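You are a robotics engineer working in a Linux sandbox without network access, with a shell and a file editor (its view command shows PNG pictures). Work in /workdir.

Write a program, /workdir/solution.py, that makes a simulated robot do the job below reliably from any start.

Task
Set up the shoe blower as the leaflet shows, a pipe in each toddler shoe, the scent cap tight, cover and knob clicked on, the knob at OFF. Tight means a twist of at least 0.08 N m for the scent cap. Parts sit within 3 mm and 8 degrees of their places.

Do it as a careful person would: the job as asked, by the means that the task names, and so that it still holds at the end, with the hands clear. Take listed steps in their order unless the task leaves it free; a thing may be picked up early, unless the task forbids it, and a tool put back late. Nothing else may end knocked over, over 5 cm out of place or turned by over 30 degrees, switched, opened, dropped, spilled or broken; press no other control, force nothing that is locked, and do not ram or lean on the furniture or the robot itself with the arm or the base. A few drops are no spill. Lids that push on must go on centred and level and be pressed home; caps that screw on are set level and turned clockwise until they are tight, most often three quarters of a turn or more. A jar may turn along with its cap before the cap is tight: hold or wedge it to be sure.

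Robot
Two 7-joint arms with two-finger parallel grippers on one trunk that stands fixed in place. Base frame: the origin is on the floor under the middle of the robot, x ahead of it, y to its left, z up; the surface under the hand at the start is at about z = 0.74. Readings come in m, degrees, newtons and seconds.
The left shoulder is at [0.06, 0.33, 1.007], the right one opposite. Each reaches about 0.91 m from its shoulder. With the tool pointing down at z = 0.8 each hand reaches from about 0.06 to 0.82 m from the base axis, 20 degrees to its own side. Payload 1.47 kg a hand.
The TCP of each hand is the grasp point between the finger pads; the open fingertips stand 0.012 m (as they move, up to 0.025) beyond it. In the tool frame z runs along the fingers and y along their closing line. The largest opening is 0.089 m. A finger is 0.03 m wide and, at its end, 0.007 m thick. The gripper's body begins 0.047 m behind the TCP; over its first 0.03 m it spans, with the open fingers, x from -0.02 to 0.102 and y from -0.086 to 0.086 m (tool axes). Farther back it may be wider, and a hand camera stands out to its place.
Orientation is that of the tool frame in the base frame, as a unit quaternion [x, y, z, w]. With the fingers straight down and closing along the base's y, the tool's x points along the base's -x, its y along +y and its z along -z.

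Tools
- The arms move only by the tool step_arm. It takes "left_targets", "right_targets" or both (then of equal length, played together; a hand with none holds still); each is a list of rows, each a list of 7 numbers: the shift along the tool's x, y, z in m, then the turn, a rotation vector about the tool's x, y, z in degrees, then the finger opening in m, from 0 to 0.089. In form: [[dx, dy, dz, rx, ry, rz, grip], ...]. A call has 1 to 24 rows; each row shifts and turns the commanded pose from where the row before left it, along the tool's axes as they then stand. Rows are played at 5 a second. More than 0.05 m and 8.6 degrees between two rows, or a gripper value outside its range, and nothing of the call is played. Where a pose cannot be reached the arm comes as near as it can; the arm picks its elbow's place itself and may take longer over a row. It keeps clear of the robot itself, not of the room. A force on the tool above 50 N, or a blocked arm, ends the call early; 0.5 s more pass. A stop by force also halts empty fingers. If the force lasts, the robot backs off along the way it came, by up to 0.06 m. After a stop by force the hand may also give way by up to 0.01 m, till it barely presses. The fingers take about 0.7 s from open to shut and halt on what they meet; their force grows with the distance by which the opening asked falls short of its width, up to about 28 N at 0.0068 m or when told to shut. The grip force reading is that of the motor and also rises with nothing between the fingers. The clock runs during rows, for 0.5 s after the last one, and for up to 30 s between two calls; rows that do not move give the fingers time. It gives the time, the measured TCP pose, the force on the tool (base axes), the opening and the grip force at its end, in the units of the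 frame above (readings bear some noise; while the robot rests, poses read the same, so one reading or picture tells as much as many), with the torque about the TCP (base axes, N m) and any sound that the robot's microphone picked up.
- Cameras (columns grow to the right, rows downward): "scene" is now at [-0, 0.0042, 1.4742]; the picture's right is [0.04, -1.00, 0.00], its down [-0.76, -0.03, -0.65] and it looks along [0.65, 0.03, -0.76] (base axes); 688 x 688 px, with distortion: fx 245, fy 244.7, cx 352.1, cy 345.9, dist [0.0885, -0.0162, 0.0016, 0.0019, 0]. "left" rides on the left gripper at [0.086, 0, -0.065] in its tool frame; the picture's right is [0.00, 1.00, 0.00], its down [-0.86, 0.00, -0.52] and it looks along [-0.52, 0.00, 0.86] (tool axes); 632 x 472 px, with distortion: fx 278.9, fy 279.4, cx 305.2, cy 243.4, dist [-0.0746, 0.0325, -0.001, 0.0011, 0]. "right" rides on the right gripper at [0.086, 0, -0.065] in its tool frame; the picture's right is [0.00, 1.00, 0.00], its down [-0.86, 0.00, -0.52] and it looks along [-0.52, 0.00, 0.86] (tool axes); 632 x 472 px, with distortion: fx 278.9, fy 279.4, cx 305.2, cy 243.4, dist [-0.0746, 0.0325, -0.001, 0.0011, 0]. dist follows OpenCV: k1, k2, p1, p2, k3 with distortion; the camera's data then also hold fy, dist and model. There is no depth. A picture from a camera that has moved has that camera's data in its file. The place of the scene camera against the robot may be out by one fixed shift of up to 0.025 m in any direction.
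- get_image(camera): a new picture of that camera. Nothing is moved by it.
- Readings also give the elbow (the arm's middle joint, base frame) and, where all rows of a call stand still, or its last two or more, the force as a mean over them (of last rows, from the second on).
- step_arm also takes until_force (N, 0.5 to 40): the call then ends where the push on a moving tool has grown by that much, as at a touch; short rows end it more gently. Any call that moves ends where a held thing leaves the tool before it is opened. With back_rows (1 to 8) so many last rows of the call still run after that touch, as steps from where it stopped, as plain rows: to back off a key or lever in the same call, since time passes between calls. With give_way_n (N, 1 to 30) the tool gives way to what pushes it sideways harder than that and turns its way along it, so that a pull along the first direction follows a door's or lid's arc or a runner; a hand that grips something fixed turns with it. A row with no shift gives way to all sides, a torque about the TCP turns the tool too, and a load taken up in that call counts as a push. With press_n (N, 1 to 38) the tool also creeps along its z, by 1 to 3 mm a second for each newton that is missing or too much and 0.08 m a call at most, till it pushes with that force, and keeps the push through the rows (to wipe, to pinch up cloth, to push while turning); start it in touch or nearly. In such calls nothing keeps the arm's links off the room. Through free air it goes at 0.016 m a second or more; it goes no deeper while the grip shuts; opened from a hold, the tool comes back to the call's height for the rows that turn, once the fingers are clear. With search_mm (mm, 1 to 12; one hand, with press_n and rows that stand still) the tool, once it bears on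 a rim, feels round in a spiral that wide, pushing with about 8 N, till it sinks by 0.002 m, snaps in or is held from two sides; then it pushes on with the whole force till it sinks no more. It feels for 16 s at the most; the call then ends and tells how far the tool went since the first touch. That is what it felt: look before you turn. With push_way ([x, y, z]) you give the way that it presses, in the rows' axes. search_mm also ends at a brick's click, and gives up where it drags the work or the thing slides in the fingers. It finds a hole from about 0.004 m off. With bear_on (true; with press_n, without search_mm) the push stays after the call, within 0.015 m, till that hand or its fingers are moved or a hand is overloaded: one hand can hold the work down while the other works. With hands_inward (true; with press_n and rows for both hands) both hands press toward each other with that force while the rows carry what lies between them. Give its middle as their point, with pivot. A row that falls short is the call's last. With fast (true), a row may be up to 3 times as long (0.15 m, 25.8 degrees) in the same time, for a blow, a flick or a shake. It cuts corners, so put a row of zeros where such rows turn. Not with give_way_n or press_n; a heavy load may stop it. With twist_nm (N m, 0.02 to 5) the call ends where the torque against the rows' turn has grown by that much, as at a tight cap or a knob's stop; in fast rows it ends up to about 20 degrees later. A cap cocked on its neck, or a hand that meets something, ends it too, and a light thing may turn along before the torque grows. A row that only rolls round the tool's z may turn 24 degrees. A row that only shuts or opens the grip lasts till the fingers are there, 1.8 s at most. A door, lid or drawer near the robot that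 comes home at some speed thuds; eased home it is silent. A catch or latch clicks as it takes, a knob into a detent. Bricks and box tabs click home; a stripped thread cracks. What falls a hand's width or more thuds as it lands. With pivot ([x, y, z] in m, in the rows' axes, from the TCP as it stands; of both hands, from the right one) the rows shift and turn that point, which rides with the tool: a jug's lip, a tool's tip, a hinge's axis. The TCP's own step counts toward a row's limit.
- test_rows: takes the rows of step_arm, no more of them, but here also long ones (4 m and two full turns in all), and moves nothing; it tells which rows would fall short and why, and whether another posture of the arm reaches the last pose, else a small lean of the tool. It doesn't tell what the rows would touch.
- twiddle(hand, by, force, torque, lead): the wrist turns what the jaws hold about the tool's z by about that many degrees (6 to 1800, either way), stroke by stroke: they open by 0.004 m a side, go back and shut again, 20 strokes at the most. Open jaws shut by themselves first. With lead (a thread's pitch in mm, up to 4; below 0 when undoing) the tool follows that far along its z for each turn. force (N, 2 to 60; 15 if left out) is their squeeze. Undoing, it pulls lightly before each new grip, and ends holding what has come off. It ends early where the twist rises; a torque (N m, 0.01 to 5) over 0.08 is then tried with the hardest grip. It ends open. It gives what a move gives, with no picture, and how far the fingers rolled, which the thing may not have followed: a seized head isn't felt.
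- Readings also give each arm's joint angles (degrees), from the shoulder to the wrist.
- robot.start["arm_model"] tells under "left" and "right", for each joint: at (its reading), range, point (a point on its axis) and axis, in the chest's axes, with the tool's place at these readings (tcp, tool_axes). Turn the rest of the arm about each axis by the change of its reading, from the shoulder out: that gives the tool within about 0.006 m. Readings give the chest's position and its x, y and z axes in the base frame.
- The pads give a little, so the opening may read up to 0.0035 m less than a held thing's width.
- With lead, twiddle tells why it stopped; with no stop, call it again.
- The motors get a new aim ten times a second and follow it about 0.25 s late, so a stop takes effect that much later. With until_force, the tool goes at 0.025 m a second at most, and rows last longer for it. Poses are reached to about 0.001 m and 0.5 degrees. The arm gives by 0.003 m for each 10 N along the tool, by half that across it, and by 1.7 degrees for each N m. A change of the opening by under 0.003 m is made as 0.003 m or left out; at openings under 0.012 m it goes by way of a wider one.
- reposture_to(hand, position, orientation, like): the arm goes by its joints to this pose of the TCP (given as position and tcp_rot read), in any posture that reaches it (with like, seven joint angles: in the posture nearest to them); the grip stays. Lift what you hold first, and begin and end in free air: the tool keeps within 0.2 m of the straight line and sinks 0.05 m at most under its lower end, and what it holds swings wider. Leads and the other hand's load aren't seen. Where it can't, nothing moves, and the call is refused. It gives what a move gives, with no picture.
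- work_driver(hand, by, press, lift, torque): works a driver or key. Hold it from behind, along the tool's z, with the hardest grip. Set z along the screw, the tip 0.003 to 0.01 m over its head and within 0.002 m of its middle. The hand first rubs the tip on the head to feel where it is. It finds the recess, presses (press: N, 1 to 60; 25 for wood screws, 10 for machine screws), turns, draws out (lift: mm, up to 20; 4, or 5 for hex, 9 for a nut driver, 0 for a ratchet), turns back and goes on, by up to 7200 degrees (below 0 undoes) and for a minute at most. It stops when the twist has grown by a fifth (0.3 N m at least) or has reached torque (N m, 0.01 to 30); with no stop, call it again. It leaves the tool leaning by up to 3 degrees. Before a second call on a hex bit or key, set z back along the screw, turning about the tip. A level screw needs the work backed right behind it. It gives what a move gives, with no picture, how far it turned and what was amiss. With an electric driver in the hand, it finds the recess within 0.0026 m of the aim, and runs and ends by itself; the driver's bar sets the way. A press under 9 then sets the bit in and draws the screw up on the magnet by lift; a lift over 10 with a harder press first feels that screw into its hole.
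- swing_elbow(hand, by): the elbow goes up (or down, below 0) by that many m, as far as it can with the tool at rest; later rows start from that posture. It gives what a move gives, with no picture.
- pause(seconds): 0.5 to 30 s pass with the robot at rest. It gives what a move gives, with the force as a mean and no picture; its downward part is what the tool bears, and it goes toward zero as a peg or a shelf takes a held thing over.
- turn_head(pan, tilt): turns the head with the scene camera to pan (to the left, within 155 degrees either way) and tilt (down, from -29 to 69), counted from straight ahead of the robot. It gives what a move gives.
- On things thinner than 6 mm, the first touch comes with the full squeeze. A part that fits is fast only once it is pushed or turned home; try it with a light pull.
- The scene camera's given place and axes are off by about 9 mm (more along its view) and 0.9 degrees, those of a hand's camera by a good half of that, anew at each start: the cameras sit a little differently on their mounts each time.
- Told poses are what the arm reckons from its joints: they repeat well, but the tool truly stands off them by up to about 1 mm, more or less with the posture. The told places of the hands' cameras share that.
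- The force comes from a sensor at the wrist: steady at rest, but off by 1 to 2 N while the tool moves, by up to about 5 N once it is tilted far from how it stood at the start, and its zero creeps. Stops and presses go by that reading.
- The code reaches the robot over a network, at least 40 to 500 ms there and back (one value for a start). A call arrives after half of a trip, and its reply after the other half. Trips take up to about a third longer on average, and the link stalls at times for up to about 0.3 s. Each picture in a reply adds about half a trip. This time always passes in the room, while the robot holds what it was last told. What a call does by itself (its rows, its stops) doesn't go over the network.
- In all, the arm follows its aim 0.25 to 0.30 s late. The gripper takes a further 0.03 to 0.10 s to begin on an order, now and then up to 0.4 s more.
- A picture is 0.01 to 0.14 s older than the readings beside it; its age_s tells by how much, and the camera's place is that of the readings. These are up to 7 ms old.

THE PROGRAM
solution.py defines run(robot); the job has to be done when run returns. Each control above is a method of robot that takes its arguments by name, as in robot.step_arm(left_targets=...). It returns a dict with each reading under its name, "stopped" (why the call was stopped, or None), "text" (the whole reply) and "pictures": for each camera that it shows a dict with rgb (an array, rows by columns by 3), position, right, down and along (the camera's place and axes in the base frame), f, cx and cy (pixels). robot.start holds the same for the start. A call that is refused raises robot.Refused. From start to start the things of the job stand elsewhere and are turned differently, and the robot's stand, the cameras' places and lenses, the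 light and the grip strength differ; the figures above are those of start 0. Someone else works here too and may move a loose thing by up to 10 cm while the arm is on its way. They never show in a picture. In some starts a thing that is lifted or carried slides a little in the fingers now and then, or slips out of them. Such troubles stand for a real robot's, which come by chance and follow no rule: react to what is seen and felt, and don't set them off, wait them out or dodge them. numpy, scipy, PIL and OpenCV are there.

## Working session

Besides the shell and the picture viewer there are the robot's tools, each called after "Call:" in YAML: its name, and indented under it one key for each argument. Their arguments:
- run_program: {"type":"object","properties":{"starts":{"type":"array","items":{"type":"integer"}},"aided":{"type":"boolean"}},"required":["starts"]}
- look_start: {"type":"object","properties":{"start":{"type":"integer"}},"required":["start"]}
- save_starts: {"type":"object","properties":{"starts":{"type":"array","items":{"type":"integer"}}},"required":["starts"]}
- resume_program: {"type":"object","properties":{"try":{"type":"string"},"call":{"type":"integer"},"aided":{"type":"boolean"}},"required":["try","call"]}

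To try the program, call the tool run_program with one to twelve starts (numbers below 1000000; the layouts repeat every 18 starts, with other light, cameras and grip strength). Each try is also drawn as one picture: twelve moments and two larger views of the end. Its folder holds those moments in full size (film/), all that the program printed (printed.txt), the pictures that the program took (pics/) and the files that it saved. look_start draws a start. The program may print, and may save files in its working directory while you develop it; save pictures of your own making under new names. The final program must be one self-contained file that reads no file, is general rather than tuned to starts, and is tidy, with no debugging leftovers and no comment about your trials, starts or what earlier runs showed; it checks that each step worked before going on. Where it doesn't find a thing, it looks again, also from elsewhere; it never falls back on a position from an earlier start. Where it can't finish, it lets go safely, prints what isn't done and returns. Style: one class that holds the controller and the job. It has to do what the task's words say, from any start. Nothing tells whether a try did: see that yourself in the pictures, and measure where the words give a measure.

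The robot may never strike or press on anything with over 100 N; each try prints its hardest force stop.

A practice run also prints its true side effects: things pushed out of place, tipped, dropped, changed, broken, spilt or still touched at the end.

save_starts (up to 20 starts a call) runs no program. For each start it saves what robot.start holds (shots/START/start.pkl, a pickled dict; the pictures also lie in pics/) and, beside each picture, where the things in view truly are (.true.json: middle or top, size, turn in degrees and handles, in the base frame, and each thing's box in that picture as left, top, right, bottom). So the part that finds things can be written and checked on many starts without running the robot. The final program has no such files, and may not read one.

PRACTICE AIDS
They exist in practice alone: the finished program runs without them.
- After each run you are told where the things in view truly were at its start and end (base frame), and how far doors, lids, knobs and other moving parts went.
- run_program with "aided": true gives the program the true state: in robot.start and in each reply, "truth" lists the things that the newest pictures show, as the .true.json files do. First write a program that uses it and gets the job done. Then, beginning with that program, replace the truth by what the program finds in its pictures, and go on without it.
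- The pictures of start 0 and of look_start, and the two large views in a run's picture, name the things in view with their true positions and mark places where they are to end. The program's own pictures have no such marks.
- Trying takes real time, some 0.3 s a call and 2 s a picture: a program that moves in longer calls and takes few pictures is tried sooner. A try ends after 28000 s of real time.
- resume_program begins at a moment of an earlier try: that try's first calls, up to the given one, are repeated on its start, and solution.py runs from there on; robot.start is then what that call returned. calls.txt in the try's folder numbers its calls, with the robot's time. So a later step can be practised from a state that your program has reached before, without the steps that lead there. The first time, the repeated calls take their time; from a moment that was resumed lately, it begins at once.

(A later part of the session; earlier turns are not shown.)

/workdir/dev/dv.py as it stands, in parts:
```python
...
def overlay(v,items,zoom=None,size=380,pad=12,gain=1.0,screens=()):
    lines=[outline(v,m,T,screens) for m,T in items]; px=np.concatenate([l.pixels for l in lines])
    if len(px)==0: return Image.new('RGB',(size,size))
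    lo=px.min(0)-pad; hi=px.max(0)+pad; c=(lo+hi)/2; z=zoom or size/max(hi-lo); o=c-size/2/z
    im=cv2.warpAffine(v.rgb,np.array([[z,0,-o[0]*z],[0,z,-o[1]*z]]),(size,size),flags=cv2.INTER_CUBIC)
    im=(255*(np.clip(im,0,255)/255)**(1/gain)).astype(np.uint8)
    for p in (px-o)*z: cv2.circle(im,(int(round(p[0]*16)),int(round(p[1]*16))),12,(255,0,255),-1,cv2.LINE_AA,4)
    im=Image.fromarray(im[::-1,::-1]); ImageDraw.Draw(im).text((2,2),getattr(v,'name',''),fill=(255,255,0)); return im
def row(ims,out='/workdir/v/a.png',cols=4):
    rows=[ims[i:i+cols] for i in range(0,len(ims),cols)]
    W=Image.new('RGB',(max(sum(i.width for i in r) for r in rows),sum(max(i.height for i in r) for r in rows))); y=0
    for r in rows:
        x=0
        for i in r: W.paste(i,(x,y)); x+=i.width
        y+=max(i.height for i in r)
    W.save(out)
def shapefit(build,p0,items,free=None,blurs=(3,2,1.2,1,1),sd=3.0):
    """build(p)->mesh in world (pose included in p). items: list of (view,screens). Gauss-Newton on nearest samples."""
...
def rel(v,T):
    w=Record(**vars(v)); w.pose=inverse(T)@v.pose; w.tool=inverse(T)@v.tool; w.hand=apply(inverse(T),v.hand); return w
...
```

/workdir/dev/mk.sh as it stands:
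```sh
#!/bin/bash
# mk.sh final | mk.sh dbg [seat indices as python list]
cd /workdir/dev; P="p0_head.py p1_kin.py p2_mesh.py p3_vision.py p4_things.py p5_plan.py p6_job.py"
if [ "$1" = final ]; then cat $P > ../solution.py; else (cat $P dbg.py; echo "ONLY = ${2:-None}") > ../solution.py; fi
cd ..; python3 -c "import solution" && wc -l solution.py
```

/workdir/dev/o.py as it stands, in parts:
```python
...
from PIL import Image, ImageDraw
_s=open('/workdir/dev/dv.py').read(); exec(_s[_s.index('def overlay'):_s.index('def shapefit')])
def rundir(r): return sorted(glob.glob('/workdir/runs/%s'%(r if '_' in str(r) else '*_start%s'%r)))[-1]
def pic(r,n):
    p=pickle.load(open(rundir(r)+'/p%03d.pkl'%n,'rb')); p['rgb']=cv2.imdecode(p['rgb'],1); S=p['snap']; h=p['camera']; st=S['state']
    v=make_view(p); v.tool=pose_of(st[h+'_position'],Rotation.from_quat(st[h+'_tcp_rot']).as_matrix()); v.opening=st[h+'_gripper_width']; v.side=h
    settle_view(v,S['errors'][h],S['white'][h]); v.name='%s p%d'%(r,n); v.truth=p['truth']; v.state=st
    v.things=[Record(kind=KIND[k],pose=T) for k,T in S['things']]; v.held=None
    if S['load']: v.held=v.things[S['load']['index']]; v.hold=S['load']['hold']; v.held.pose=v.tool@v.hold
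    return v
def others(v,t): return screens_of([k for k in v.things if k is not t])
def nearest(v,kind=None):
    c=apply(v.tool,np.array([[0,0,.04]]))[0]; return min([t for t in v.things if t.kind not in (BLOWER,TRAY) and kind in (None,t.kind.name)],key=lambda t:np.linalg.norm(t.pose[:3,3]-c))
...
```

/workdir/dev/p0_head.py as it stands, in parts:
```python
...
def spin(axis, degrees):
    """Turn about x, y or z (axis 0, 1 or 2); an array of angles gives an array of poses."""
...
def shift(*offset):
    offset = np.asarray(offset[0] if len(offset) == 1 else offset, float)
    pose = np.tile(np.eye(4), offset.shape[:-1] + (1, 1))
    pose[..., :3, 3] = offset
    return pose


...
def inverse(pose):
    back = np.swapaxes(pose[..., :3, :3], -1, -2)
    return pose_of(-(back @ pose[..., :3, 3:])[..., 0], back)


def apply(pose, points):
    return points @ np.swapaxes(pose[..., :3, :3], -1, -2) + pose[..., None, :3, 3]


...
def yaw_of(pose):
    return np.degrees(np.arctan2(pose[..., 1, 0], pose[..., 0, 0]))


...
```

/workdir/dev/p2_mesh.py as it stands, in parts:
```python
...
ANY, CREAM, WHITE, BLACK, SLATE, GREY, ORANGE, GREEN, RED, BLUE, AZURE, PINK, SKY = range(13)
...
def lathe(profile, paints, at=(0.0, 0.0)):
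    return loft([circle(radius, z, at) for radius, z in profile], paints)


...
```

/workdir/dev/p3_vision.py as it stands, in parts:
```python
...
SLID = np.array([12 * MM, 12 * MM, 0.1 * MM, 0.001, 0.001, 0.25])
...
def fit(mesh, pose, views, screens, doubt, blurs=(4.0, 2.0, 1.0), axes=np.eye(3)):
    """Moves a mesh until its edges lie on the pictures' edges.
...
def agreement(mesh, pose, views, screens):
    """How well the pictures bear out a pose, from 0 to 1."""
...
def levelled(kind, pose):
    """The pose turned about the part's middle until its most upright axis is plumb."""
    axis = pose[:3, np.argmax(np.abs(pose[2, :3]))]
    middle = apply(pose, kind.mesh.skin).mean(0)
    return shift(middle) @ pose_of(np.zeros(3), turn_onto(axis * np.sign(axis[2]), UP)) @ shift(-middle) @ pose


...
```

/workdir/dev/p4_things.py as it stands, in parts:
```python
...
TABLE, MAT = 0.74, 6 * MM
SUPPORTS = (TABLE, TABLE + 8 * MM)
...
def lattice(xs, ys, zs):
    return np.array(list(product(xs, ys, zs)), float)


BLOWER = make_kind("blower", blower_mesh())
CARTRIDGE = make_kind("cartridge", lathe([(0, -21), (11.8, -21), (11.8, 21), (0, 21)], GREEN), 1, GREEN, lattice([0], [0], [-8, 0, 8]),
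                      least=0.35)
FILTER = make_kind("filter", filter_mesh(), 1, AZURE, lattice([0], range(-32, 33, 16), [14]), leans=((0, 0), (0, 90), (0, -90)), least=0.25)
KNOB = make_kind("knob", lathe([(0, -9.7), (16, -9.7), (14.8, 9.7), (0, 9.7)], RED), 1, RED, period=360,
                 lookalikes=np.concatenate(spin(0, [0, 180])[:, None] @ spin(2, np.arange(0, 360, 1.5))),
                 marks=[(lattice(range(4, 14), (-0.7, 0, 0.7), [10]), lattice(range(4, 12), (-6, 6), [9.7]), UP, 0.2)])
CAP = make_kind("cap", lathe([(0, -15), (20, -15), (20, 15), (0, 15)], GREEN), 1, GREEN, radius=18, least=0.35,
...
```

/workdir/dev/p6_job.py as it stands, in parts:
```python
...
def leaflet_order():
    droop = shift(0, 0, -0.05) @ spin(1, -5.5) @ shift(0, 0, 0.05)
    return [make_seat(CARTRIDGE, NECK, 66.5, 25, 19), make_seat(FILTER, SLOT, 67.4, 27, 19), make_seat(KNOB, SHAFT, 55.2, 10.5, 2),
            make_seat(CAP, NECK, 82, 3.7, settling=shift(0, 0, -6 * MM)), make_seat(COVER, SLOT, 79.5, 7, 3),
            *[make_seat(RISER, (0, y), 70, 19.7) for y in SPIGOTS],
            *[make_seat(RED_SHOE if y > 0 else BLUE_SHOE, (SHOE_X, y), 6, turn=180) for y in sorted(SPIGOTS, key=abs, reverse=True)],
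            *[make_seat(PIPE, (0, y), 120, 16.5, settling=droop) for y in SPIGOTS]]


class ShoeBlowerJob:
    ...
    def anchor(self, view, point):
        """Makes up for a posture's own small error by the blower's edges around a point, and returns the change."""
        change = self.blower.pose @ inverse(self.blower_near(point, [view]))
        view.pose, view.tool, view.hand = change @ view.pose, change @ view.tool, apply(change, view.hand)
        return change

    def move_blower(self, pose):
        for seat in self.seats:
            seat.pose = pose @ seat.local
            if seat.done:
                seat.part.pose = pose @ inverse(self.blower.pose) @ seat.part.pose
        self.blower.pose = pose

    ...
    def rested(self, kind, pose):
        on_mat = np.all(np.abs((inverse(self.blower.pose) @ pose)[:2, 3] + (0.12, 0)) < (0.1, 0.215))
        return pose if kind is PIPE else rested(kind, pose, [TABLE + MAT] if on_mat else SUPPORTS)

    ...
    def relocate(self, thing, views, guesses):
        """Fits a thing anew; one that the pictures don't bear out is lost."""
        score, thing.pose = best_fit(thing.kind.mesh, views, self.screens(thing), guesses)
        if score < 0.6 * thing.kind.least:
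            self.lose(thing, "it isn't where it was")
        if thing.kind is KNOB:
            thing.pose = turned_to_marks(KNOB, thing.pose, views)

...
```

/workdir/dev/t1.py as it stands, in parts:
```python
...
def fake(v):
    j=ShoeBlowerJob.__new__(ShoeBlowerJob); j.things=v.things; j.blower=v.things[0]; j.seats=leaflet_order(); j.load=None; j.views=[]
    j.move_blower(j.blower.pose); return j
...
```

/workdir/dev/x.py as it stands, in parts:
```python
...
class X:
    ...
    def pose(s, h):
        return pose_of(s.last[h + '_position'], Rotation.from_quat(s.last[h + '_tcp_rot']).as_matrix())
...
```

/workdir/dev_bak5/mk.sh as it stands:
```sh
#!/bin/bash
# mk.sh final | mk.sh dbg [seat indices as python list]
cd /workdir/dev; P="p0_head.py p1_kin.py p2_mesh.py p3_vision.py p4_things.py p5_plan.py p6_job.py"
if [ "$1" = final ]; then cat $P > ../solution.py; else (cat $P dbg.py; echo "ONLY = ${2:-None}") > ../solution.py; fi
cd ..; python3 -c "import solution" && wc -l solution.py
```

View /workdir/v/a.png

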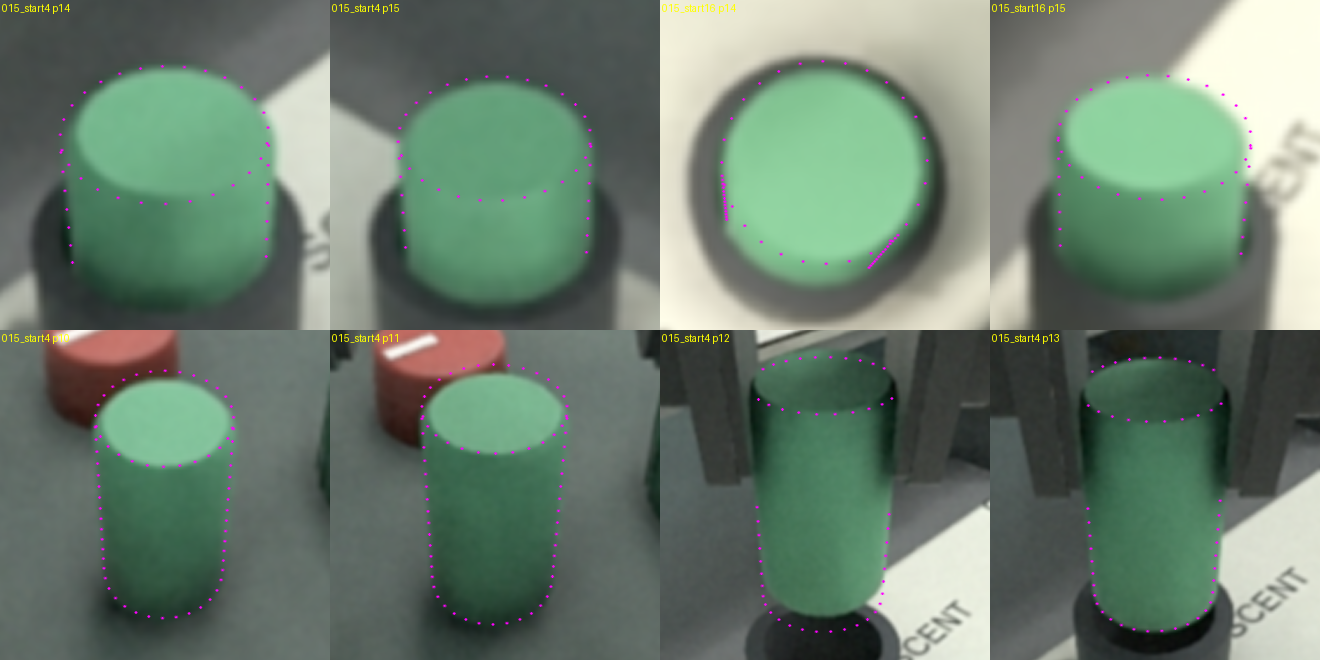

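```bash
cd /workdir && sed -n '/^def shapefit/,$p' dev/dv.py | cut -c1-220; cat > dev/t2.py <<'E'
exec(open('/workdir/dev/t1.py').read().split("if __name__=='__main__':\n  for")[0])
ims=[]
for r,n,k in (('4',17,FILTER),('4',18,FILTER),('4',32,FILTER),('4',33,FILTER),('4',35,KNOB),('4',36,KNOB),('4',53,KNOB),('4',54,KNOB)):
    v=pic('015_start'+r,n); j=fake(v); t=[t for t in v.things if t.kind is k][0]
    if n in(32,33,53,54):
        s=[s for s in j.seats if s.kind is k][0]; j.anchor(v,s.pose[:3,3]); t.pose=s.pose
    else: t.pose=rested(k,levelled(k,t.pose),SUPPORTS); t.pose=fit(t.kind.mesh,t.pose,[v],others(v,t),SLID)
    ims.append(overlay(v,[(t.kind.mesh,t.pose)],size=330,pad=10,gain=1.3,screens=others(v,t)))
row(ims,cols=4)
E
python3 dev/t2.py
```

```text
def shapefit(build,p0,items,free=None,blurs=(3,2,1.2,1,1),sd=3.0):
    """build(p)->mesh in world (pose included in p). items: list of (view,screens). Gauss-Newton on nearest samples."""
    p=np.array(p0,float); free=list(range(len(p))) if free is None else free
    for blur in blurs:
        m,T=build(p); L=[(v,outline(v,m,T,s)) for v,s in items]; L=[(v,l) for v,l in L if len(l.weight)]
        tree=cKDTree(m.points); J=[]
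        idx=[l.index for v,l in L]
        for k in free:
            for e in (1e-3,-1e-3,1e-5,-1e-5):
                q=p.copy(); q[k]+=e; m2,T2=build(q)
                if len(m2.points)==len(m.points): break
            J.append(np.concatenate([np.sum((project(v,apply(T2,m2.points[i]))[0]-l.pixels)*l.across,1)/e for (v,l),i in zip(L,idx)]))
        J=np.array(J).T; w=np.concatenate([l.weight for v,l in L])/(6*blur**2)
        pl,cr=map(np.concatenate,zip(*[colour_steps(v,l,int(2.5*blur)+1) for v,l in L]))
        ch=np.zeros(len(free)); S=np.eye(len(free))/sd**2
        for n in (1,1,.8,.8,.6,.6):
            aim,firm=pull(pl,cr,J@ch,blur*n); W=J.T*(w*firm); ch=np.linalg.solve(W@J+S,W@aim-S@(p-p0)[free])
        p[free]+=ch
    print('  firm %.2f rms %.2f'%(np.average(firm,weights=w),np.sqrt(np.average((aim-J@ch)**2,weights=w*firm))),p)
    return p
def fingers(w,grow=0.0):
    h=w*500; e=25.3-55+np.sqrt(55**2-(h-8.5)**2); out=[]
    for s in (1,-1):
        for x,y0,y1,z0,z1 in ((15,0,6.5,0,42),(10,6.5,13,12,42),(15,-2,20,36,56),(15,0,52,48,75)):
            out.append(block((-x-grow,s*(h+y0-grow),e-z1-grow),(x+grow,s*(h+y1+grow),e-z0+grow),BLACK))
    return joined(*out)
def scr(v): return [apply(v.tool,fingers(v.opening,1.5).triangles)]
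def ray(d,name,u,v,rot=True):
    p=pickle.load(open(f'/workdir/runs/{d}/{name}.pkl','rb')); h=name[0]
    V=[w for w in views(d,h,os.path.exists(f'/workdir/runs/{d}/cal_{h}.npy')) if w.name==name][0]
    if rot: u,v=p['rgb'].shape[1]-1-u,p['rgb'].shape[0]-1-v
    K=np.array([[p['f'],0,p['cx']],[0,p['fy'],p['cy']],[0,0,1]]); n=cv2.undistortPoints(np.array([[[u,v]]],float),K,np.array(p['dist']))[0,0]
    return V.pose[:3,3],unit(V.pose[:3,:3]@np.r_[n,1])
def tri(*rays):
    A=sum(np.eye(3)-np.outer(d,d) for o,d in rays); b=sum((np.eye(3)-np.outer(d,d))@o for o,d in rays); p=np.linalg.solve(A,b)
    return p,[round(1000*np.linalg.norm(np.cross(p-o,d)),1) for o,d in rays]
def on(r,z,axis=2): return r[0]+r[1]*(z-r[0][axis])/r[1][axis]
def origin(d):
    if d=='004_start3': return np.array([.662,.168,.74])
    if d=='005_start0': return np.array([.712,.068,.74])
    s=int(d.split('start')[1])%18
    return np.array([.712 if s in (0,8,11) else .662, {3:.168,4:.168,10:.168,5:.118,6:.118,7:.118,8:.118,13:.118}.get(s,.068),.74])
SETS=[os.path.basename(p) for p in sorted(glob.glob('/workdir/runs/00[67]_*'))]
def bundle(V,mesh,pose,mount,blurs,each=(0.0007,0.002),slack=(0.001,0.001,0.0003,1e-4,1e-4,1e-3),extra=None):
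    """mount(6) + blower(6) + per view(6)"""
    n=len(V); x=np.zeros(12+6*n); x[:6]=mount; S=np.diag(1/np.r_[[.012]*3,[.012]*3,slack,np.tile(np.repeat(each,3),n)]**2)
    for blur in blurs:
        P=pose@twist(x[6:12]); J=[];W=[];PL=[];CR=[]
        for k,v in enumerate(V):
            v.pose=v.told@twist(x[:6]+x[12+6*k:18+6*k]); l=outline(v,mesh,P,scr(v))
            if not len(l.weight): continue
            j=np.zeros((len(l.weight),len(x))); j[:,:6]=j[:,12+6*k:18+6*k]=-motion_across(v,l,v.pose[:3,3])@np.kron(np.eye(2),v.pose[:3,:3]); j[:,6:12]=motion_across(v,l,P[:3,3])
            a,b=colour_steps(v,l,int(2.5*blur)+1); J.append(j);W.append(l.weight/(6*blur**2));PL.append(a);CR.append(b)
        J,W,PL,CR=map(np.concatenate,(J,W,PL,CR)); ch=np.zeros(len(x))
        for nr in (1,1,.8,.8,.6,.6):
            aim,firm=pull(PL,CR,J@ch,blur*nr); A=J.T*(W*firm); ch=np.linalg.solve(A@J+S,A@aim-S@x)
        x+=ch
    for k,v in enumerate(V): v.pose=v.told@twist(x[:6]+x[12+6*k:18+6*k]); v.mount=x[:6]
    return x,np.average(firm,weights=W),np.sqrt(np.average((aim-J@ch)**2,weights=W*firm))
import json
def truth(d):
    T={}
    s=int(d.split('start')[1])%18
    for f in glob.glob(f'/workdir/shots/{s}/pics/*.true.json'):
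        for k in json.load(open(f))['things']: T[(k['name'],tuple(k['centre']))]=k
    return list(T.values())
def crop(v,centre,half,size=380,gain=1.0,marks=None):
    (c,),(z,)=project(v,np.array([centre])); z=size/2/(half*v.focal[0]/z); o=c-size/2/z
    im=cv2.warpAffine(v.rgb,np.array([[z,0,-o[0]*z],[0,z,-o[1]*z]]),(size,size),flags=cv2.INTER_CUBIC)
    im=(255*(np.clip(im,0,255)/255)**(1/gain)).astype(np.uint8)
    if marks is not None:
        for p in (marks-o)*z: cv2.circle(im,(int(round(p[0]*16)),int(round(p[1]*16))),14,(255,0,255),-1,cv2.LINE_AA,4)
    im=Image.fromarray(im[::-1,::-1]); ImageDraw.Draw(im).text((2,2),getattr(v,'name',''),fill=(255,255,0)); return im
def seen(v,c,m=40):
    (p,),(z,)=project(v,np.array([c])); return z>.05 and m<p[0]<632-m and m<p[1]<472-m and not hidden(v,np.array([c]),scr(v)[0])[0]

def allviews():
    return [(d,[v for h in 'LR' for v in views(d,h) if not (d=='004_start3' and (v.name=='L19' or v.name[0]=='R' and int(v.name[1:])>9))]) for d in ['004_start3','005_start0']+SETS]
def rel(v,T):
    w=Record(**vars(v)); w.pose=inverse(T)@v.pose; w.tool=inverse(T)@v.tool; w.hand=apply(inverse(T),v.hand); return w
def sights(A,name,T0,far=.36,ok=lambda k:k['tilt']==0):
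    out=[]
    for d,V in A:
        for k in truth(d):
            if name in k['name'] and ok(k):
                T=shift(k['centre'])@spin(2,k['yaw'])@T0
                for v in V:
                    if seen(v,k['centre']) and np.linalg.norm(v.pose[:3,3]-k['centre'])<far: w=rel(v,T); w.d=d; w.k=k; out.append((w,scr(w)))
    out.sort(key=lambda a:np.linalg.norm(a[0].pose[:3,3])); return out
def deck_white(V,o):
    gx,gy=np.meshgrid(np.linspace(22,40,4),np.linspace(-195,195,40)); P=np.c_[gx.ravel(),gy.ravel(),np.full(gx.size,45)]*MM+o; out=[]
    for v in V:
        px,z=project(v,P); ok=lookup(v.valid,px)&(z>0)&~hidden(v,P,scr(v)[0]); out.append(lookup(v.rgb,px[ok]))
    return np.percentile(np.concatenate(out),65,axis=0)
MESH={'air pipe':(PIPE,spin(2,90)@shift(.041,0,.031)),'riser tube':(RISER,np.eye(4)),'scent cartridge':(CARTRIDGE,np.eye(4)),'scent cap':(CAP,np.eye(4)),
 'air filter':(FILTER,spin(2,90)),'filter cover':(COVER,spin(2,90)),'red toddler shoe':(RED_SHOE,shift(0,0,-.03)),'blue toddler shoe':(BLUE_SHOE,shift(0,0,-.03))}
KINDS=(RED_SHOE,BLUE_SHOE,RISER,FILTER,CAP,CARTRIDGE,KNOB,PIPE,COVER)
def dress(v,white):
    v.white=white.astype(np.float32); v.tone=tones(v.rgb/v.white)
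    B=[apply(v.tool,block(lo-1,hi+1).triangles) for lo,hi in hand_blocks(v.opening)]
    v.hand=np.concatenate(B); m=v.valid.astype(np.uint8)
    for b in B:
        px,z=project(v,b.reshape(-1,3)); 
        if (z>.005).sum()>3: cv2.fillConvexPoly(m,cv2.convexHull(np.clip(px[z>.005],-3000,3000).astype(np.int32)),0)
    v.clear=m>0
def pull(places, credit, moved, blur):
    """Where the steps near each sample draw it to, and how firmly."""
    share = credit * np.exp(-0.5 * ((places - moved[:, None]) / blur) ** 2)
    total = share.sum(1)
    return (share * places).sum(1) / (total + 1e-9), total / (total + 0.25)
```

View /workdir/v/a.png

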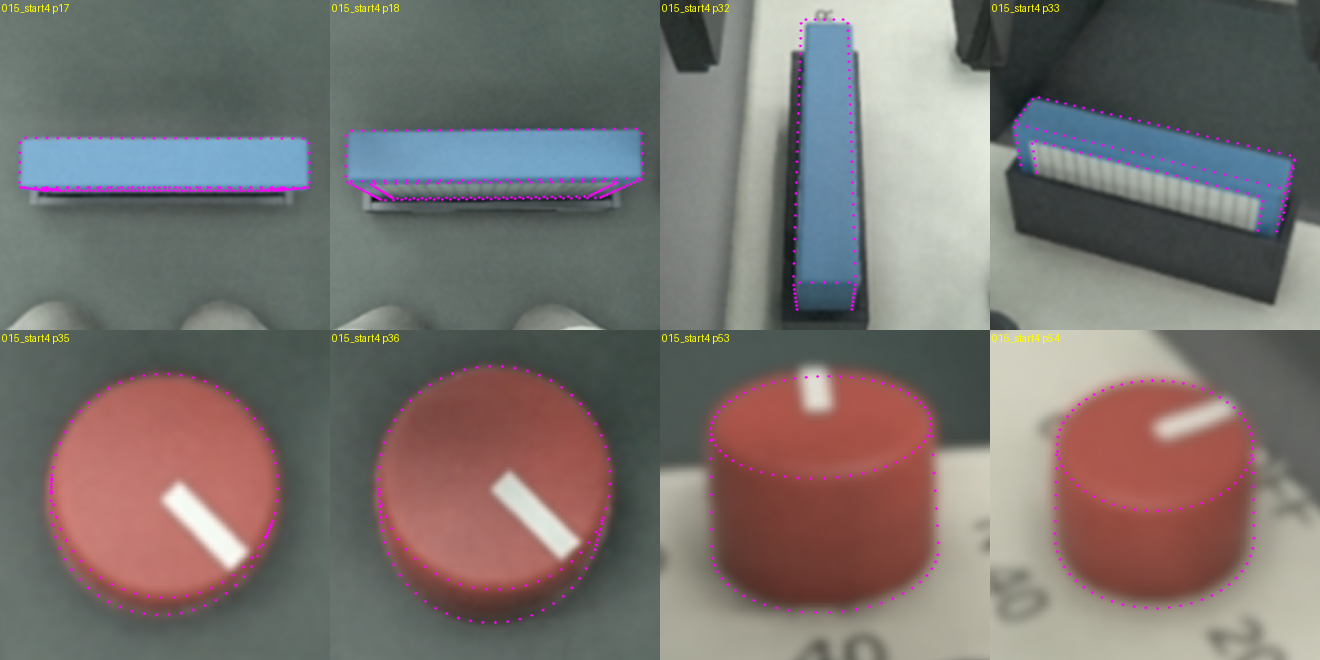

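```bash
cd /workdir && cat > dev/t3.py <<'E'
exec(open('/workdir/dev/t1.py').read().split("if __name__=='__main__':\n  for")[0])
_s=open('/workdir/dev/dv.py').read(); exec(_s[_s.index('def shapefit'):_s.index('def fingers')]); exec(_s[_s.index('def pull'):]); exec(_s[_s.index('def rel('):_s.index('def sights')])
np.set_printoptions(precision=2)
def gather(kind,table,seated):
    out=[]
    for r,ns in table+seated:
        for n in ns:
            v=pic('015_start%d'%r,n); j=fake(v); t=nearest(v,kind.name); seat=(r,ns) in seated
            if seat: s=[s for s in j.seats if s.kind is kind][0]; j.anchor(v,s.pose[:3,3]); t.pose=s.pose
            else: t.pose=shift(*t.pose[:2,3],TABLE+.008-apply(np.eye(4),kind.hull)[:,2].min())
            out.append([v,others(v,t),t.pose,seat])
    return out
def solve(items,mesh_of,p,free):
    for it in range(3):
        for k in items:
            k[2]=fit(mesh_of(p),k[2],[k[0]],k[1],np.array([3e-3,3e-3,1e-5,1e-4,1e-4,1e-4]) if not k[3] else np.array([4e-4,4e-4,1e-3,1e-4,1e-4,1e-4]))
        p=shapefit(lambda q:(mesh_of(q),np.eye(4)),p,[(rel(v,T),[apply(inverse(T),s) for s in S]) for v,S,T,_ in items],free,blurs=(2,1.2,1))
    print('z',[round((k[2][2,3]-TABLE)*1e3,1) for k in items],'score',[round(agreement(mesh_of(p),T,[v],S),2) for v,S,T,_ in items]); return p
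C=gather(CARTRIDGE,[(4,(9,10,11)),(16,(9,10,11))],[(4,(14,15)),(16,(14,15,52,53))])
cm=lambda p:lathe([(0,-21),(p[1],-21),(p[0],-21+p[2]),(p[0],p[3]-p[2]),(p[1],p[3]),(0,p[3])],GREEN)
pc=solve(C,cm,[11.9,10.9,2.2,21],None)
K=gather(KNOB,[(4,(34,35,36)),(16,(66,67,68))],[(4,(53,54)),(16,(71,72,95,96))])
km=lambda p:lathe([(0,-9.7),(p[4],-9.7),(p[0],p[3]-p[2]),(p[1],p[3]),(0,p[3])],RED)
pk=solve(K,km,[15.8,14.6,2.2,10.2,16],None)
row([overlay(k[0],[(m,k[2])],size=260,pad=10,gain=1.3,screens=k[1]) for m,L in((cm(pc),C),(km(pk),K)) for k in (L[2],L[5],L[6],L[7],L[9])],cols=5)
E
python3 dev/t3.py
```

```text
  firm 0.58 rms 0.42 [ 11.8   10.75   2.72  20.99]
  firm 0.60 rms 0.40 [ 11.82  10.73   3.12  21.01]
  firm 0.60 rms 0.40 [ 11.83  10.72   3.38  21.02]
z [np.float64(29.0), np.float64(29.0), np.float64(29.0), np.float64(29.0), np.float64(29.0), np.float64(29.0), np.float64(66.4), np.float64(65.8), np.float64(66.0), np.float64(66.5), np.float64(66.8), np.float64(66.2)] score [np.float64(0.57), np.float64(0.59), np.float64(0.6), np.float64(0.47), np.float64(0.42), np.float64(0.48), np.float64(0.56), np.float64(0.51), np.float64(0.49), np.float64(0.56), np.float64(0.41), np.float64(0.51)]
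  firm 0.59 rms 0.39 [ 15.54  14.85   3.24   9.93  15.79]
  firm 0.61 rms 0.37 [ 15.67  14.83   5.2    9.88  15.78]
  firm 0.61 rms 0.36 [ 15.75  14.83   6.06   9.86  15.79]
z [np.float64(17.7), np.float64(17.7), np.float64(17.7), np.float64(17.7), np.float64(17.7), np.float64(17.7), np.float64(55.4), np.float64(55.1), np.float64(55.3), np.float64(56.0), np.float64(56.1), np.float64(55.3)] score [np.float64(0.4), np.float64(0.46), np.float64(0.47), np.float64(0.58), np.float64(0.59), np.float64(0.56), np.float64(0.48), np.float64(0.49), np.float64(0.56), np.float64(0.54), np.float64(0.27), np.float64(0.55)]
```

View /workdir/v/a.png

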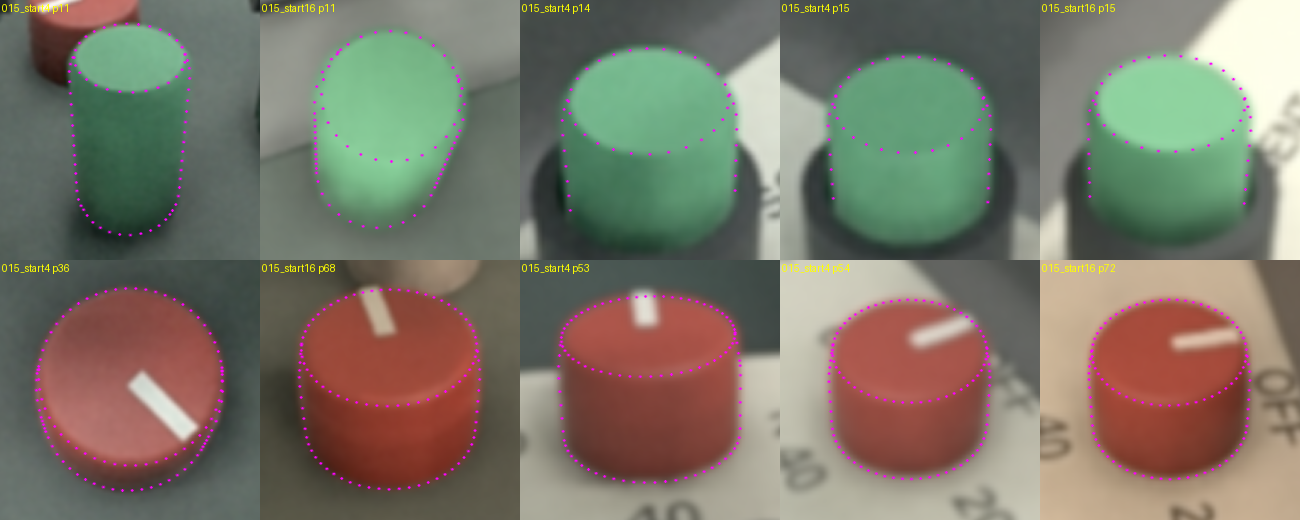

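```bash
cd /workdir && python3 - <<'E'
def sub(f, a, b):
    s=open(f).read(); assert s.count(a)==1, (f,s.count(a),a); open(f,'w').write(s.replace(a,b))
P4,P6='dev/p4_things.py','dev/p6_job.py'
sub(P4,'''lathe([(0, -21), (11.8, -21), (11.8, 21), (0, 21)], GREEN), 1, GREEN, lattice([0], [0], [-8, 0, 8]),
                      least=0.35)''','''lathe([(0, -21), (10.75, -21), (11.85, -18), (11.85, 18), (10.75, 21), (0, 21)], GREEN), 1, GREEN,
                      lattice([0], [0], [-8, 0, 8]), least=0.35)''')
sub(P4,"lathe([(0, -9.7), (16, -9.7), (14.8, 9.7), (0, 9.7)], RED)","lathe([(0, -9.7), (15.8, -9.7), (15.8, 5), (14.85, 9.9), (0, 9.9)], RED)")
sub(P4,"(-0.7, 0, 0.7), [10]), lattice(range(4, 12), (-6, 6), [9.7])","(-0.7, 0, 0.7), [10.5]), lattice(range(4, 12), (-6, 6), [9.9])")
sub(P6,"NECK, 66.5, 25, 19)","NECK, 66.3, 25, 19)")
sub(P6,"SHAFT, 55.2,","SHAFT, 55.4,")
sub(P6,'''    def move_blower(self, pose):
''','''    def move_blower(self, pose):
        pose = shift(*pose[:2, 3], TABLE) @ spin(2, yaw_of(pose))
''')
E
export OMP_NUM_THREADS=1; python3 dev/t1.py 015_start4 > /tmp/a.txt & python3 dev/t1.py 015_start16 > /tmp/b.txt; wait; cat /tmp/a.txt /tmp/b.txt | grep "cartr\|knob"; dev/mk.sh dbg
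```

```text
015_start4 15 cartridge 0.63 g0 mis 0.4 -0.2 0.1 T(-0.2 -0.1 0.1) t0/2 B  
015_start4 41 knob 0.26 g2 mis 14.7 -5.1 17.9 T? B  
015_start4 54 knob 0.54 g0 mis 0.1 0.0 1.5 T? B  
015_start16 15 cartridge 0.59 g0 mis 0.4 -0.3 0.0 T(-0.2 0.4 -0.0) t0/0 B  
015_start16 24 cartridge 0.31 g2 mis 6.2 4.8 20.2 T(0.6 -1.5 -12.9) t20/40 B  
015_start16 38 cartridge 0.25 g2 mis 4.5 2.6 12.0 T(2.2 -3.9 -15.1) t12/38 B  
015_start16 53 cartridge 0.53 g0 mis 0.3 -0.4 0.0 T(-0.2 0.5 -0.1) t0/0 B  
015_start16 72 knob 0.60 g0 mis 0.4 0.5 6.0 T(0.3 0.6 -0.1) t0/0 B  
015_start16 82 knob 0.60 g2 mis 14.0 5.5 31.8 T? B (-1.7 -2.1 0.0) 
015_start16 90 knob 0.51 g0 mis 0.4 1.6 4.5 T? B (-2.9 -1.5 0.0) 
015_start16 92 knob 0.41 g0 mis 0.3 0.9 1.5 T? B (-1.9 -2.4 0.0) 
015_start16 94 knob 0.42 g0 mis 0.3 0.8 0.0 T? B (-1.9 -2.6 0.0) 
015_start16 96 knob 0.41 g0 mis 0.4 0.8 1.5 T? B (-2.0 -2.4 0.0) 
1780 solution.py
```

```bash
cd /workdir && sed -i 's/if score < 0.6 \* thing.kind.least:/if score < 0.9 * thing.kind.least:/' dev/p6_job.py && dev/mk.sh dbg
```

```text
1780 solution.py
```

Call:
run_program:
  starts: [4,16,0,3,7,11]
  aided: true

```text
start 4: the program ran to its end; ended at 1460 s after 1074 calls; force stops 0; side effects: none; picture: runs/016_start4/film.png
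truly, at the start (base frame, m): riser tube middle [0.603, -0.105, 0.773], turned -90.0 degrees; air pipe middle [0.709, -0.105, 0.789], turned -90.0 degrees; riser tube middle [0.603, -0.163, 0.773], turned -90.0 degrees; air pipe middle [0.709, -0.163, 0.789], turned -90.0 degrees; riser tube middle [0.603, -0.221, 0.773], turned -90.0 degrees; air pipe middle [0.709, -0.221, 0.789], turned -90.0 degrees; riser tube middle [0.603, -0.279, 0.773], turned -90.0 degrees; air pipe middle [0.709, -0.279, 0.789], turned -90.0 degrees; air filter middle [0.543, -0.242, 0.77], turned -90.0 degrees; scent cartridge middle [0.54, -0.105, 0.769], turned -90.0 degrees; red toddler shoe middle [0.503, 0.504, 0.778], turned -87.0 degrees; red toddler shoe middle [0.683, 0.501, 0.778], turned -93.0 degrees; blue toddler shoe middle [0.593, 0.51, 0.778], turned -94.0 degrees; blue toddler shoe middle [0.775, 0.597, 0.778], turned 98.0 degrees; filter cover middle [0.399, -0.227, 0.754], turned 3.0 degrees; scent cap middle [0.483, -0.121, 0.763], turned 162.0 degrees
truly, at the end (base frame, m): riser tube middle [0.662, 0.318, 0.81], turned -134.0 degrees; air pipe middle [0.709, -0.105, 0.789], turned -90.0 degrees; riser tube middle [0.661, 0.224, 0.81], turned -165.0 degrees; air pipe middle [0.709, -0.163, 0.789], turned -90.0 degrees; riser tube middle [0.662, 0.113, 0.81], turned -99.0 degrees; air pipe middle [0.709, -0.221, 0.789], turned -90.0 degrees; riser tube middle [0.662, 0.018, 0.81], turned -69.0 degrees; air pipe middle [0.709, -0.279, 0.789], turned -90.0 degrees; red toddler shoe middle [0.544, 0.321, 0.776], turned 179.0 degrees; red toddler shoe middle [0.683, 0.501, 0.778], turned -93.0 degrees; blue toddler shoe middle [0.593, 0.51, 0.778], turned -94.0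 degrees; blue toddler shoe middle [0.775, 0.597, 0.778], turned 98.0 degrees; filter cover middle [0.724, 0.293, 0.819], turned -90.0 degrees; scent cap middle [0.724, 0.148, 0.816], turned 57.0 degrees; timer knob middle [0.724, 0.028, 0.796], turned -90.0 degrees; folded grey shorts middle [0.374, -0.628, 0.764], turned -89.0 degrees

start 16: the program ran to its end; ended at 1361 s after 1073 calls; force stops 0; side effects: none; picture: runs/016_start16/film.png
truly, at the start (base frame, m): riser tube middle [0.603, -0.205, 0.773], turned -90.0 degrees; air pipe middle [0.709, -0.205, 0.789], turned -90.0 degrees; riser tube middle [0.603, -0.263, 0.773], turned -90.0 degrees; air pipe middle [0.709, -0.263, 0.789], turned -90.0 degrees; riser tube middle [0.595, -0.326, 0.773], turned -30.0 degrees; air pipe middle [0.709, -0.321, 0.789], turned -90.0 degrees; riser tube middle [0.603, -0.379, 0.773], turned -90.0 degrees; air pipe middle [0.709, -0.379, 0.789], turned -90.0 degrees; air filter middle [0.543, -0.342, 0.77], turned -90.0 degrees; scent cartridge middle [0.539, -0.186, 0.769], turned -67.0 degrees; red toddler shoe middle [0.502, 0.409, 0.778], turned -85.0 degrees; red toddler shoe middle [0.682, 0.412, 0.778], turned -91.0 degrees; blue toddler shoe middle [0.592, 0.419, 0.778], turned -92.0 degrees; blue toddler shoe middle [0.798, 0.417, 0.778], turned 77.0 degrees; filter cover middle [0.48, -0.342, 0.762], turned -90.0 degrees; scent cap middle [0.473, -0.211, 0.763], turned -73.0 degrees
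truly, at the end (base frame, m): riser tube middle [0.662, 0.218, 0.81], turned -130.0 degrees; air pipe middle [0.709, -0.205, 0.789], turned -90.0 degrees; riser tube middle [0.661, 0.013, 0.81], turned -67.0 degrees; air pipe middle [0.709, -0.263, 0.789], turned -90.0 degrees; riser tube middle [0.662, 0.123, 0.81], turned -79.0 degrees; air pipe middle [0.709, -0.321, 0.789], turned -90.0 degrees; riser tube middle [0.662, -0.081, 0.81], turned 15.0 degrees; air pipe middle [0.709, -0.379, 0.789], turned -90.0 degrees; red toddler shoe middle [0.545, 0.215, 0.776], turned 180.0 degrees; red toddler shoe middle [0.682, 0.412, 0.778], turned -91.0 degrees; blue toddler shoe middle [0.592, 0.419, 0.778], turned -92.0 degrees; blue toddler shoe middle [0.798, 0.417, 0.778], turned 77.0 degrees; filter cover middle [0.724, 0.193, 0.819], turned -90.0 degrees; scent cap middle [0.724, 0.048, 0.816], turned 153.0 degrees; timer knob middle [0.724, -0.072, 0.796], turned -88.0 degrees; draining board middle [0.637, 0.415, 0.744], turned -89.0 degrees

start 0: the program ran to its end; ended at 1074 s after 749 calls; force stops 0; side effects: none; picture: runs/016_start0/film.png
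truly, at the start (base frame, m): riser tube middle [0.653, -0.205, 0.773], turned -90.0 degrees; air pipe middle [0.759, -0.205, 0.789], turned -90.0 degrees; riser tube middle [0.653, -0.263, 0.773], turned -90.0 degrees; air pipe middle [0.759, -0.263, 0.789], turned -90.0 degrees; riser tube middle [0.653, -0.321, 0.773], turned -90.0 degrees; air pipe middle [0.759, -0.321, 0.789], turned -90.0 degrees; riser tube middle [0.653, -0.379, 0.773], turned -90.0 degrees; air pipe middle [0.722, -0.451, 0.756], turned 90.0 degrees; air filter middle [0.593, -0.342, 0.77], turned -90.0 degrees; scent cartridge middle [0.59, -0.205, 0.769], turned -90.0 degrees; red toddler shoe middle [0.546, 0.399, 0.778], turned -78.0 degrees; red toddler shoe middle [0.724, 0.423, 0.778], turned -84.0 degrees; blue toddler shoe middle [0.634, 0.418, 0.778], turned -85.0 degrees; blue toddler shoe middle [0.828, 0.419, 0.778], turned -79.0 degrees; filter cover middle [0.53, -0.342, 0.762], turned -90.0 degrees; scent cap middle [0.488, -0.173, 0.759], turned -176.0 degrees
truly, at the end (base frame, m): riser tube middle [0.653, -0.205, 0.773], turned -90.0 degrees; air pipe middle [0.759, -0.205, 0.789], turned -90.0 degrees; riser tube middle [0.653, -0.263, 0.773], turned -90.0 degrees; air pipe middle [0.759, -0.263, 0.789], turned -90.0 degrees; riser tube middle [0.653, -0.321, 0.773], turned -90.0 degrees; air pipe middle [0.759, -0.321, 0.789], turned -90.0 degrees; riser tube middle [0.653, -0.379, 0.773], turned -90.0 degrees; air pipe middle [0.722, -0.451, 0.756], turned 90.0 degrees; red toddler shoe middle [0.546, 0.399, 0.778], turned -78.0 degrees; red toddler shoe middle [0.724, 0.423, 0.778], turned -84.0 degrees; blue toddler shoe middle [0.634, 0.418, 0.778],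 turned -85.0 degrees; blue toddler shoe middle [0.828, 0.419, 0.778], turned -79.0 degrees; filter cover middle [0.774, 0.197, 0.824], turned -91.0 degrees; scent cap middle [0.774, 0.048, 0.816], turned 117.0 degrees; timer knob middle [0.774, -0.072, 0.796], turned -87.0 degrees; folded grey shorts middle [0.424, -0.728, 0.764], turned -89.0 degrees

start 3: the program ran to its end; ended at 1310 s after 1092 calls; force stops 0; side effects: none; picture: runs/016_start3/film.png
truly, at the start (base frame, m): riser tube middle [0.603, -0.105, 0.773], turned -90.0 degrees; air pipe middle [0.709, -0.105, 0.789], turned -90.0 degrees; riser tube middle [0.603, -0.163, 0.773], turned -90.0 degrees; air pipe middle [0.709, -0.163, 0.789], turned -90.0 degrees; riser tube middle [0.603, -0.221, 0.773], turned -90.0 degrees; air pipe middle [0.709, -0.221, 0.789], turned -90.0 degrees; riser tube middle [0.603, -0.279, 0.773], turned -90.0 degrees; air pipe middle [0.709, -0.279, 0.789], turned -90.0 degrees; air filter middle [0.543, -0.242, 0.77], turned -90.0 degrees; scent cartridge middle [0.521, -0.055, 0.756], turned 5.0 degrees; red toddler shoe middle [0.457, 0.513, 0.778], turned -36.0 degrees; red toddler shoe middle [0.686, 0.527, 0.778], turned -86.0 degrees; blue toddler shoe middle [0.595, 0.525, 0.778], turned -87.0 degrees; blue toddler shoe middle [0.823, 0.587, 0.777], turned -55.0 degrees; filter cover middle [0.423, -0.232, 0.754], turned 92.0 degrees; scent cap middle [0.438, -0.141, 0.76], turned 125.0 degrees
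truly, at the end (base frame, m): riser tube middle [0.662, 0.319, 0.81], turned -99.0 degrees; air pipe middle [0.709, -0.105, 0.789], turned -90.0 degrees; riser tube middle [0.662, 0.223, 0.81], turned -165.0 degrees; air pipe middle [0.709, -0.163, 0.789], turned -90.0 degrees; riser tube middle [0.662, 0.113, 0.81], turned -92.0 degrees; air pipe middle [0.709, -0.221, 0.789], turned -90.0 degrees; riser tube middle [0.662, 0.018, 0.81], turned -89.0 degrees; air pipe middle [0.709, -0.279, 0.789], turned -90.0 degrees; red toddler shoe middle [0.457, 0.513, 0.778], turned -36.0 degrees; red toddler shoe middle [0.546, 0.319, 0.776], turned 180.0 degrees; blue toddler shoe middle [0.595, 0.525, 0.778], turned -87.0 degrees; blue toddler shoe middle [0.823, 0.587, 0.777], turned -55.0 degrees; filter cover middle [0.724, 0.293, 0.819], turned -90.0 degrees; scent cap middle [0.724, 0.148, 0.816], turned 42.0 degrees; timer knob middle [0.724, 0.028, 0.796], turned -87.0 degrees; folded grey shorts middle [0.374, -0.628, 0.764], turned -89.0 degrees

start 7: the program ran to its end; ended at 950 s after 613 calls; force stops 0; side effects: none; picture: runs/016_start7/film.png
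truly, at the start (base frame, m): riser tube middle [0.593, -0.155, 0.773], turned 127.0 degrees; air pipe middle [0.769, -0.134, 0.771], turned 94.0 degrees; riser tube middle [0.603, -0.213, 0.773], turned -90.0 degrees; air pipe middle [0.709, -0.213, 0.789], turned -90.0 degrees; riser tube middle [0.603, -0.271, 0.773], turned -90.0 degrees; air pipe middle [0.709, -0.271, 0.789], turned -90.0 degrees; riser tube middle [0.584, -0.318, 0.773], turned -166.0 degrees; air pipe middle [0.762, -0.327, 0.771], turned 107.0 degrees; air filter middle [0.543, -0.292, 0.77], turned -90.0 degrees; scent cartridge middle [0.51, -0.105, 0.755], turned -128.0 degrees; red toddler shoe middle [0.464, 0.428, 0.778], turned -85.0 degrees; red toddler shoe middle [0.672, 0.495, 0.778], turned -93.0 degrees; blue toddler shoe middle [0.585, 0.46, 0.778], turned -93.0 degrees; blue toddler shoe middle [0.79, 0.422, 0.778], turned -129.0 degrees; filter cover middle [0.48, -0.292, 0.762], turned -90.0 degrees; scent cap middle [0.441, -0.196, 0.761], turned -58.0 degrees
truly, at the end (base frame, m): riser tube middle [0.661, 0.268, 0.81], turned 98.0 degrees; air pipe middle [0.769, -0.134, 0.771], turned 94.0 degrees; riser tube middle [0.662, 0.174, 0.81], turned -92.0 degrees; air pipe middle [0.709, -0.213, 0.789], turned -90.0 degrees; riser tube middle [0.662, 0.063, 0.81], turned -177.0 degrees; air pipe middle [0.709, -0.271, 0.789], turned -90.0 degrees; riser tube middle [0.584, -0.318, 0.773], turned -166.0 degrees; air pipe middle [0.762, -0.327, 0.771], turned 106.0 degrees; red toddler shoe middle [0.464, 0.428, 0.778], turned -85.0 degrees; red toddler shoe middle [0.672, 0.495, 0.778], turned -93.0 degrees; blue toddler shoe middle [0.585, 0.46, 0.778], turned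 -93.0 degrees; blue toddler shoe middle [0.79, 0.422, 0.778], turned -129.0 degrees; filter cover middle [0.724, 0.243, 0.819], turned -90.0 degrees; scent cap middle [0.724, 0.098, 0.816], turned -63.0 degrees; timer knob middle [0.724, -0.021, 0.798], turned -91.0 degrees; folded grey shorts middle [0.374, -0.678, 0.764], turned -89.0 degrees

start 11: the program ran to its end; ended at 1612 s after 1085 calls; force stops 0; side effects: none; picture: runs/016_start11/film.png
truly, at the start (base frame, m): riser tube middle [0.653, -0.205, 0.773], turned -90.0 degrees; air pipe middle [0.759, -0.205, 0.789], turned -90.0 degrees; riser tube middle [0.653, -0.263, 0.773], turned -90.0 degrees; air pipe middle [0.759, -0.263, 0.789], turned -90.0 degrees; riser tube middle [0.653, -0.33, 0.773], turned 107.0 degrees; air pipe middle [0.759, -0.321, 0.789], turned -90.0 degrees; riser tube middle [0.653, -0.379, 0.773], turned -90.0 degrees; air pipe middle [0.804, -0.394, 0.767], turned 130.0 degrees; air filter middle [0.593, -0.342, 0.77], turned -90.0 degrees; scent cartridge middle [0.57, -0.178, 0.769], turned 18.0 degrees; red toddler shoe middle [0.519, 0.386, 0.778], turned 134.0 degrees; red toddler shoe middle [0.731, 0.426, 0.778], turned -90.0 degrees; blue toddler shoe middle [0.641, 0.431, 0.778], turned -91.0 degrees; blue toddler shoe middle [0.821, 0.436, 0.778], turned -83.0 degrees; filter cover middle [0.53, -0.342, 0.762], turned -90.0 degrees; scent cap middle [0.483, -0.221, 0.759], turned 122.0 degrees
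truly, at the end (base frame, m): riser tube middle [0.711, 0.218, 0.81], turned -117.0 degrees; air pipe middle [0.759, -0.205, 0.789], turned -90.0 degrees; riser tube middle [0.712, -0.081, 0.81], turned -56.0 degrees; air pipe middle [0.759, -0.263, 0.789], turned -90.0 degrees; riser tube middle [0.712, 0.123, 0.81], turned 67.0 degrees; air pipe middle [0.759, -0.321, 0.789], turned -90.0 degrees; riser tube middle [0.712, 0.013, 0.81], turned -67.0 degrees; air pipe middle [0.804, -0.394, 0.767], turned 130.0 degrees; red toddler shoe middle [0.597, 0.218, 0.776], turned 179.0 degrees; red toddler shoe middle [0.731, 0.426, 0.778], turned -90.0 degrees; blue toddler shoe middle [0.641, 0.431, 0.778], turned -91.0 degrees; blue toddler shoe middle [0.821, 0.436, 0.778], turned -83.0 degrees; filter cover middle [0.774, 0.193, 0.819], turned -90.0 degrees; scent cap middle [0.774, 0.048, 0.816], turned 37.0 degrees; timer knob middle [0.774, -0.072, 0.796], turned -88.0 degrees; folded grey shorts middle [0.424, -0.728, 0.764], turned -89.0 degrees
```

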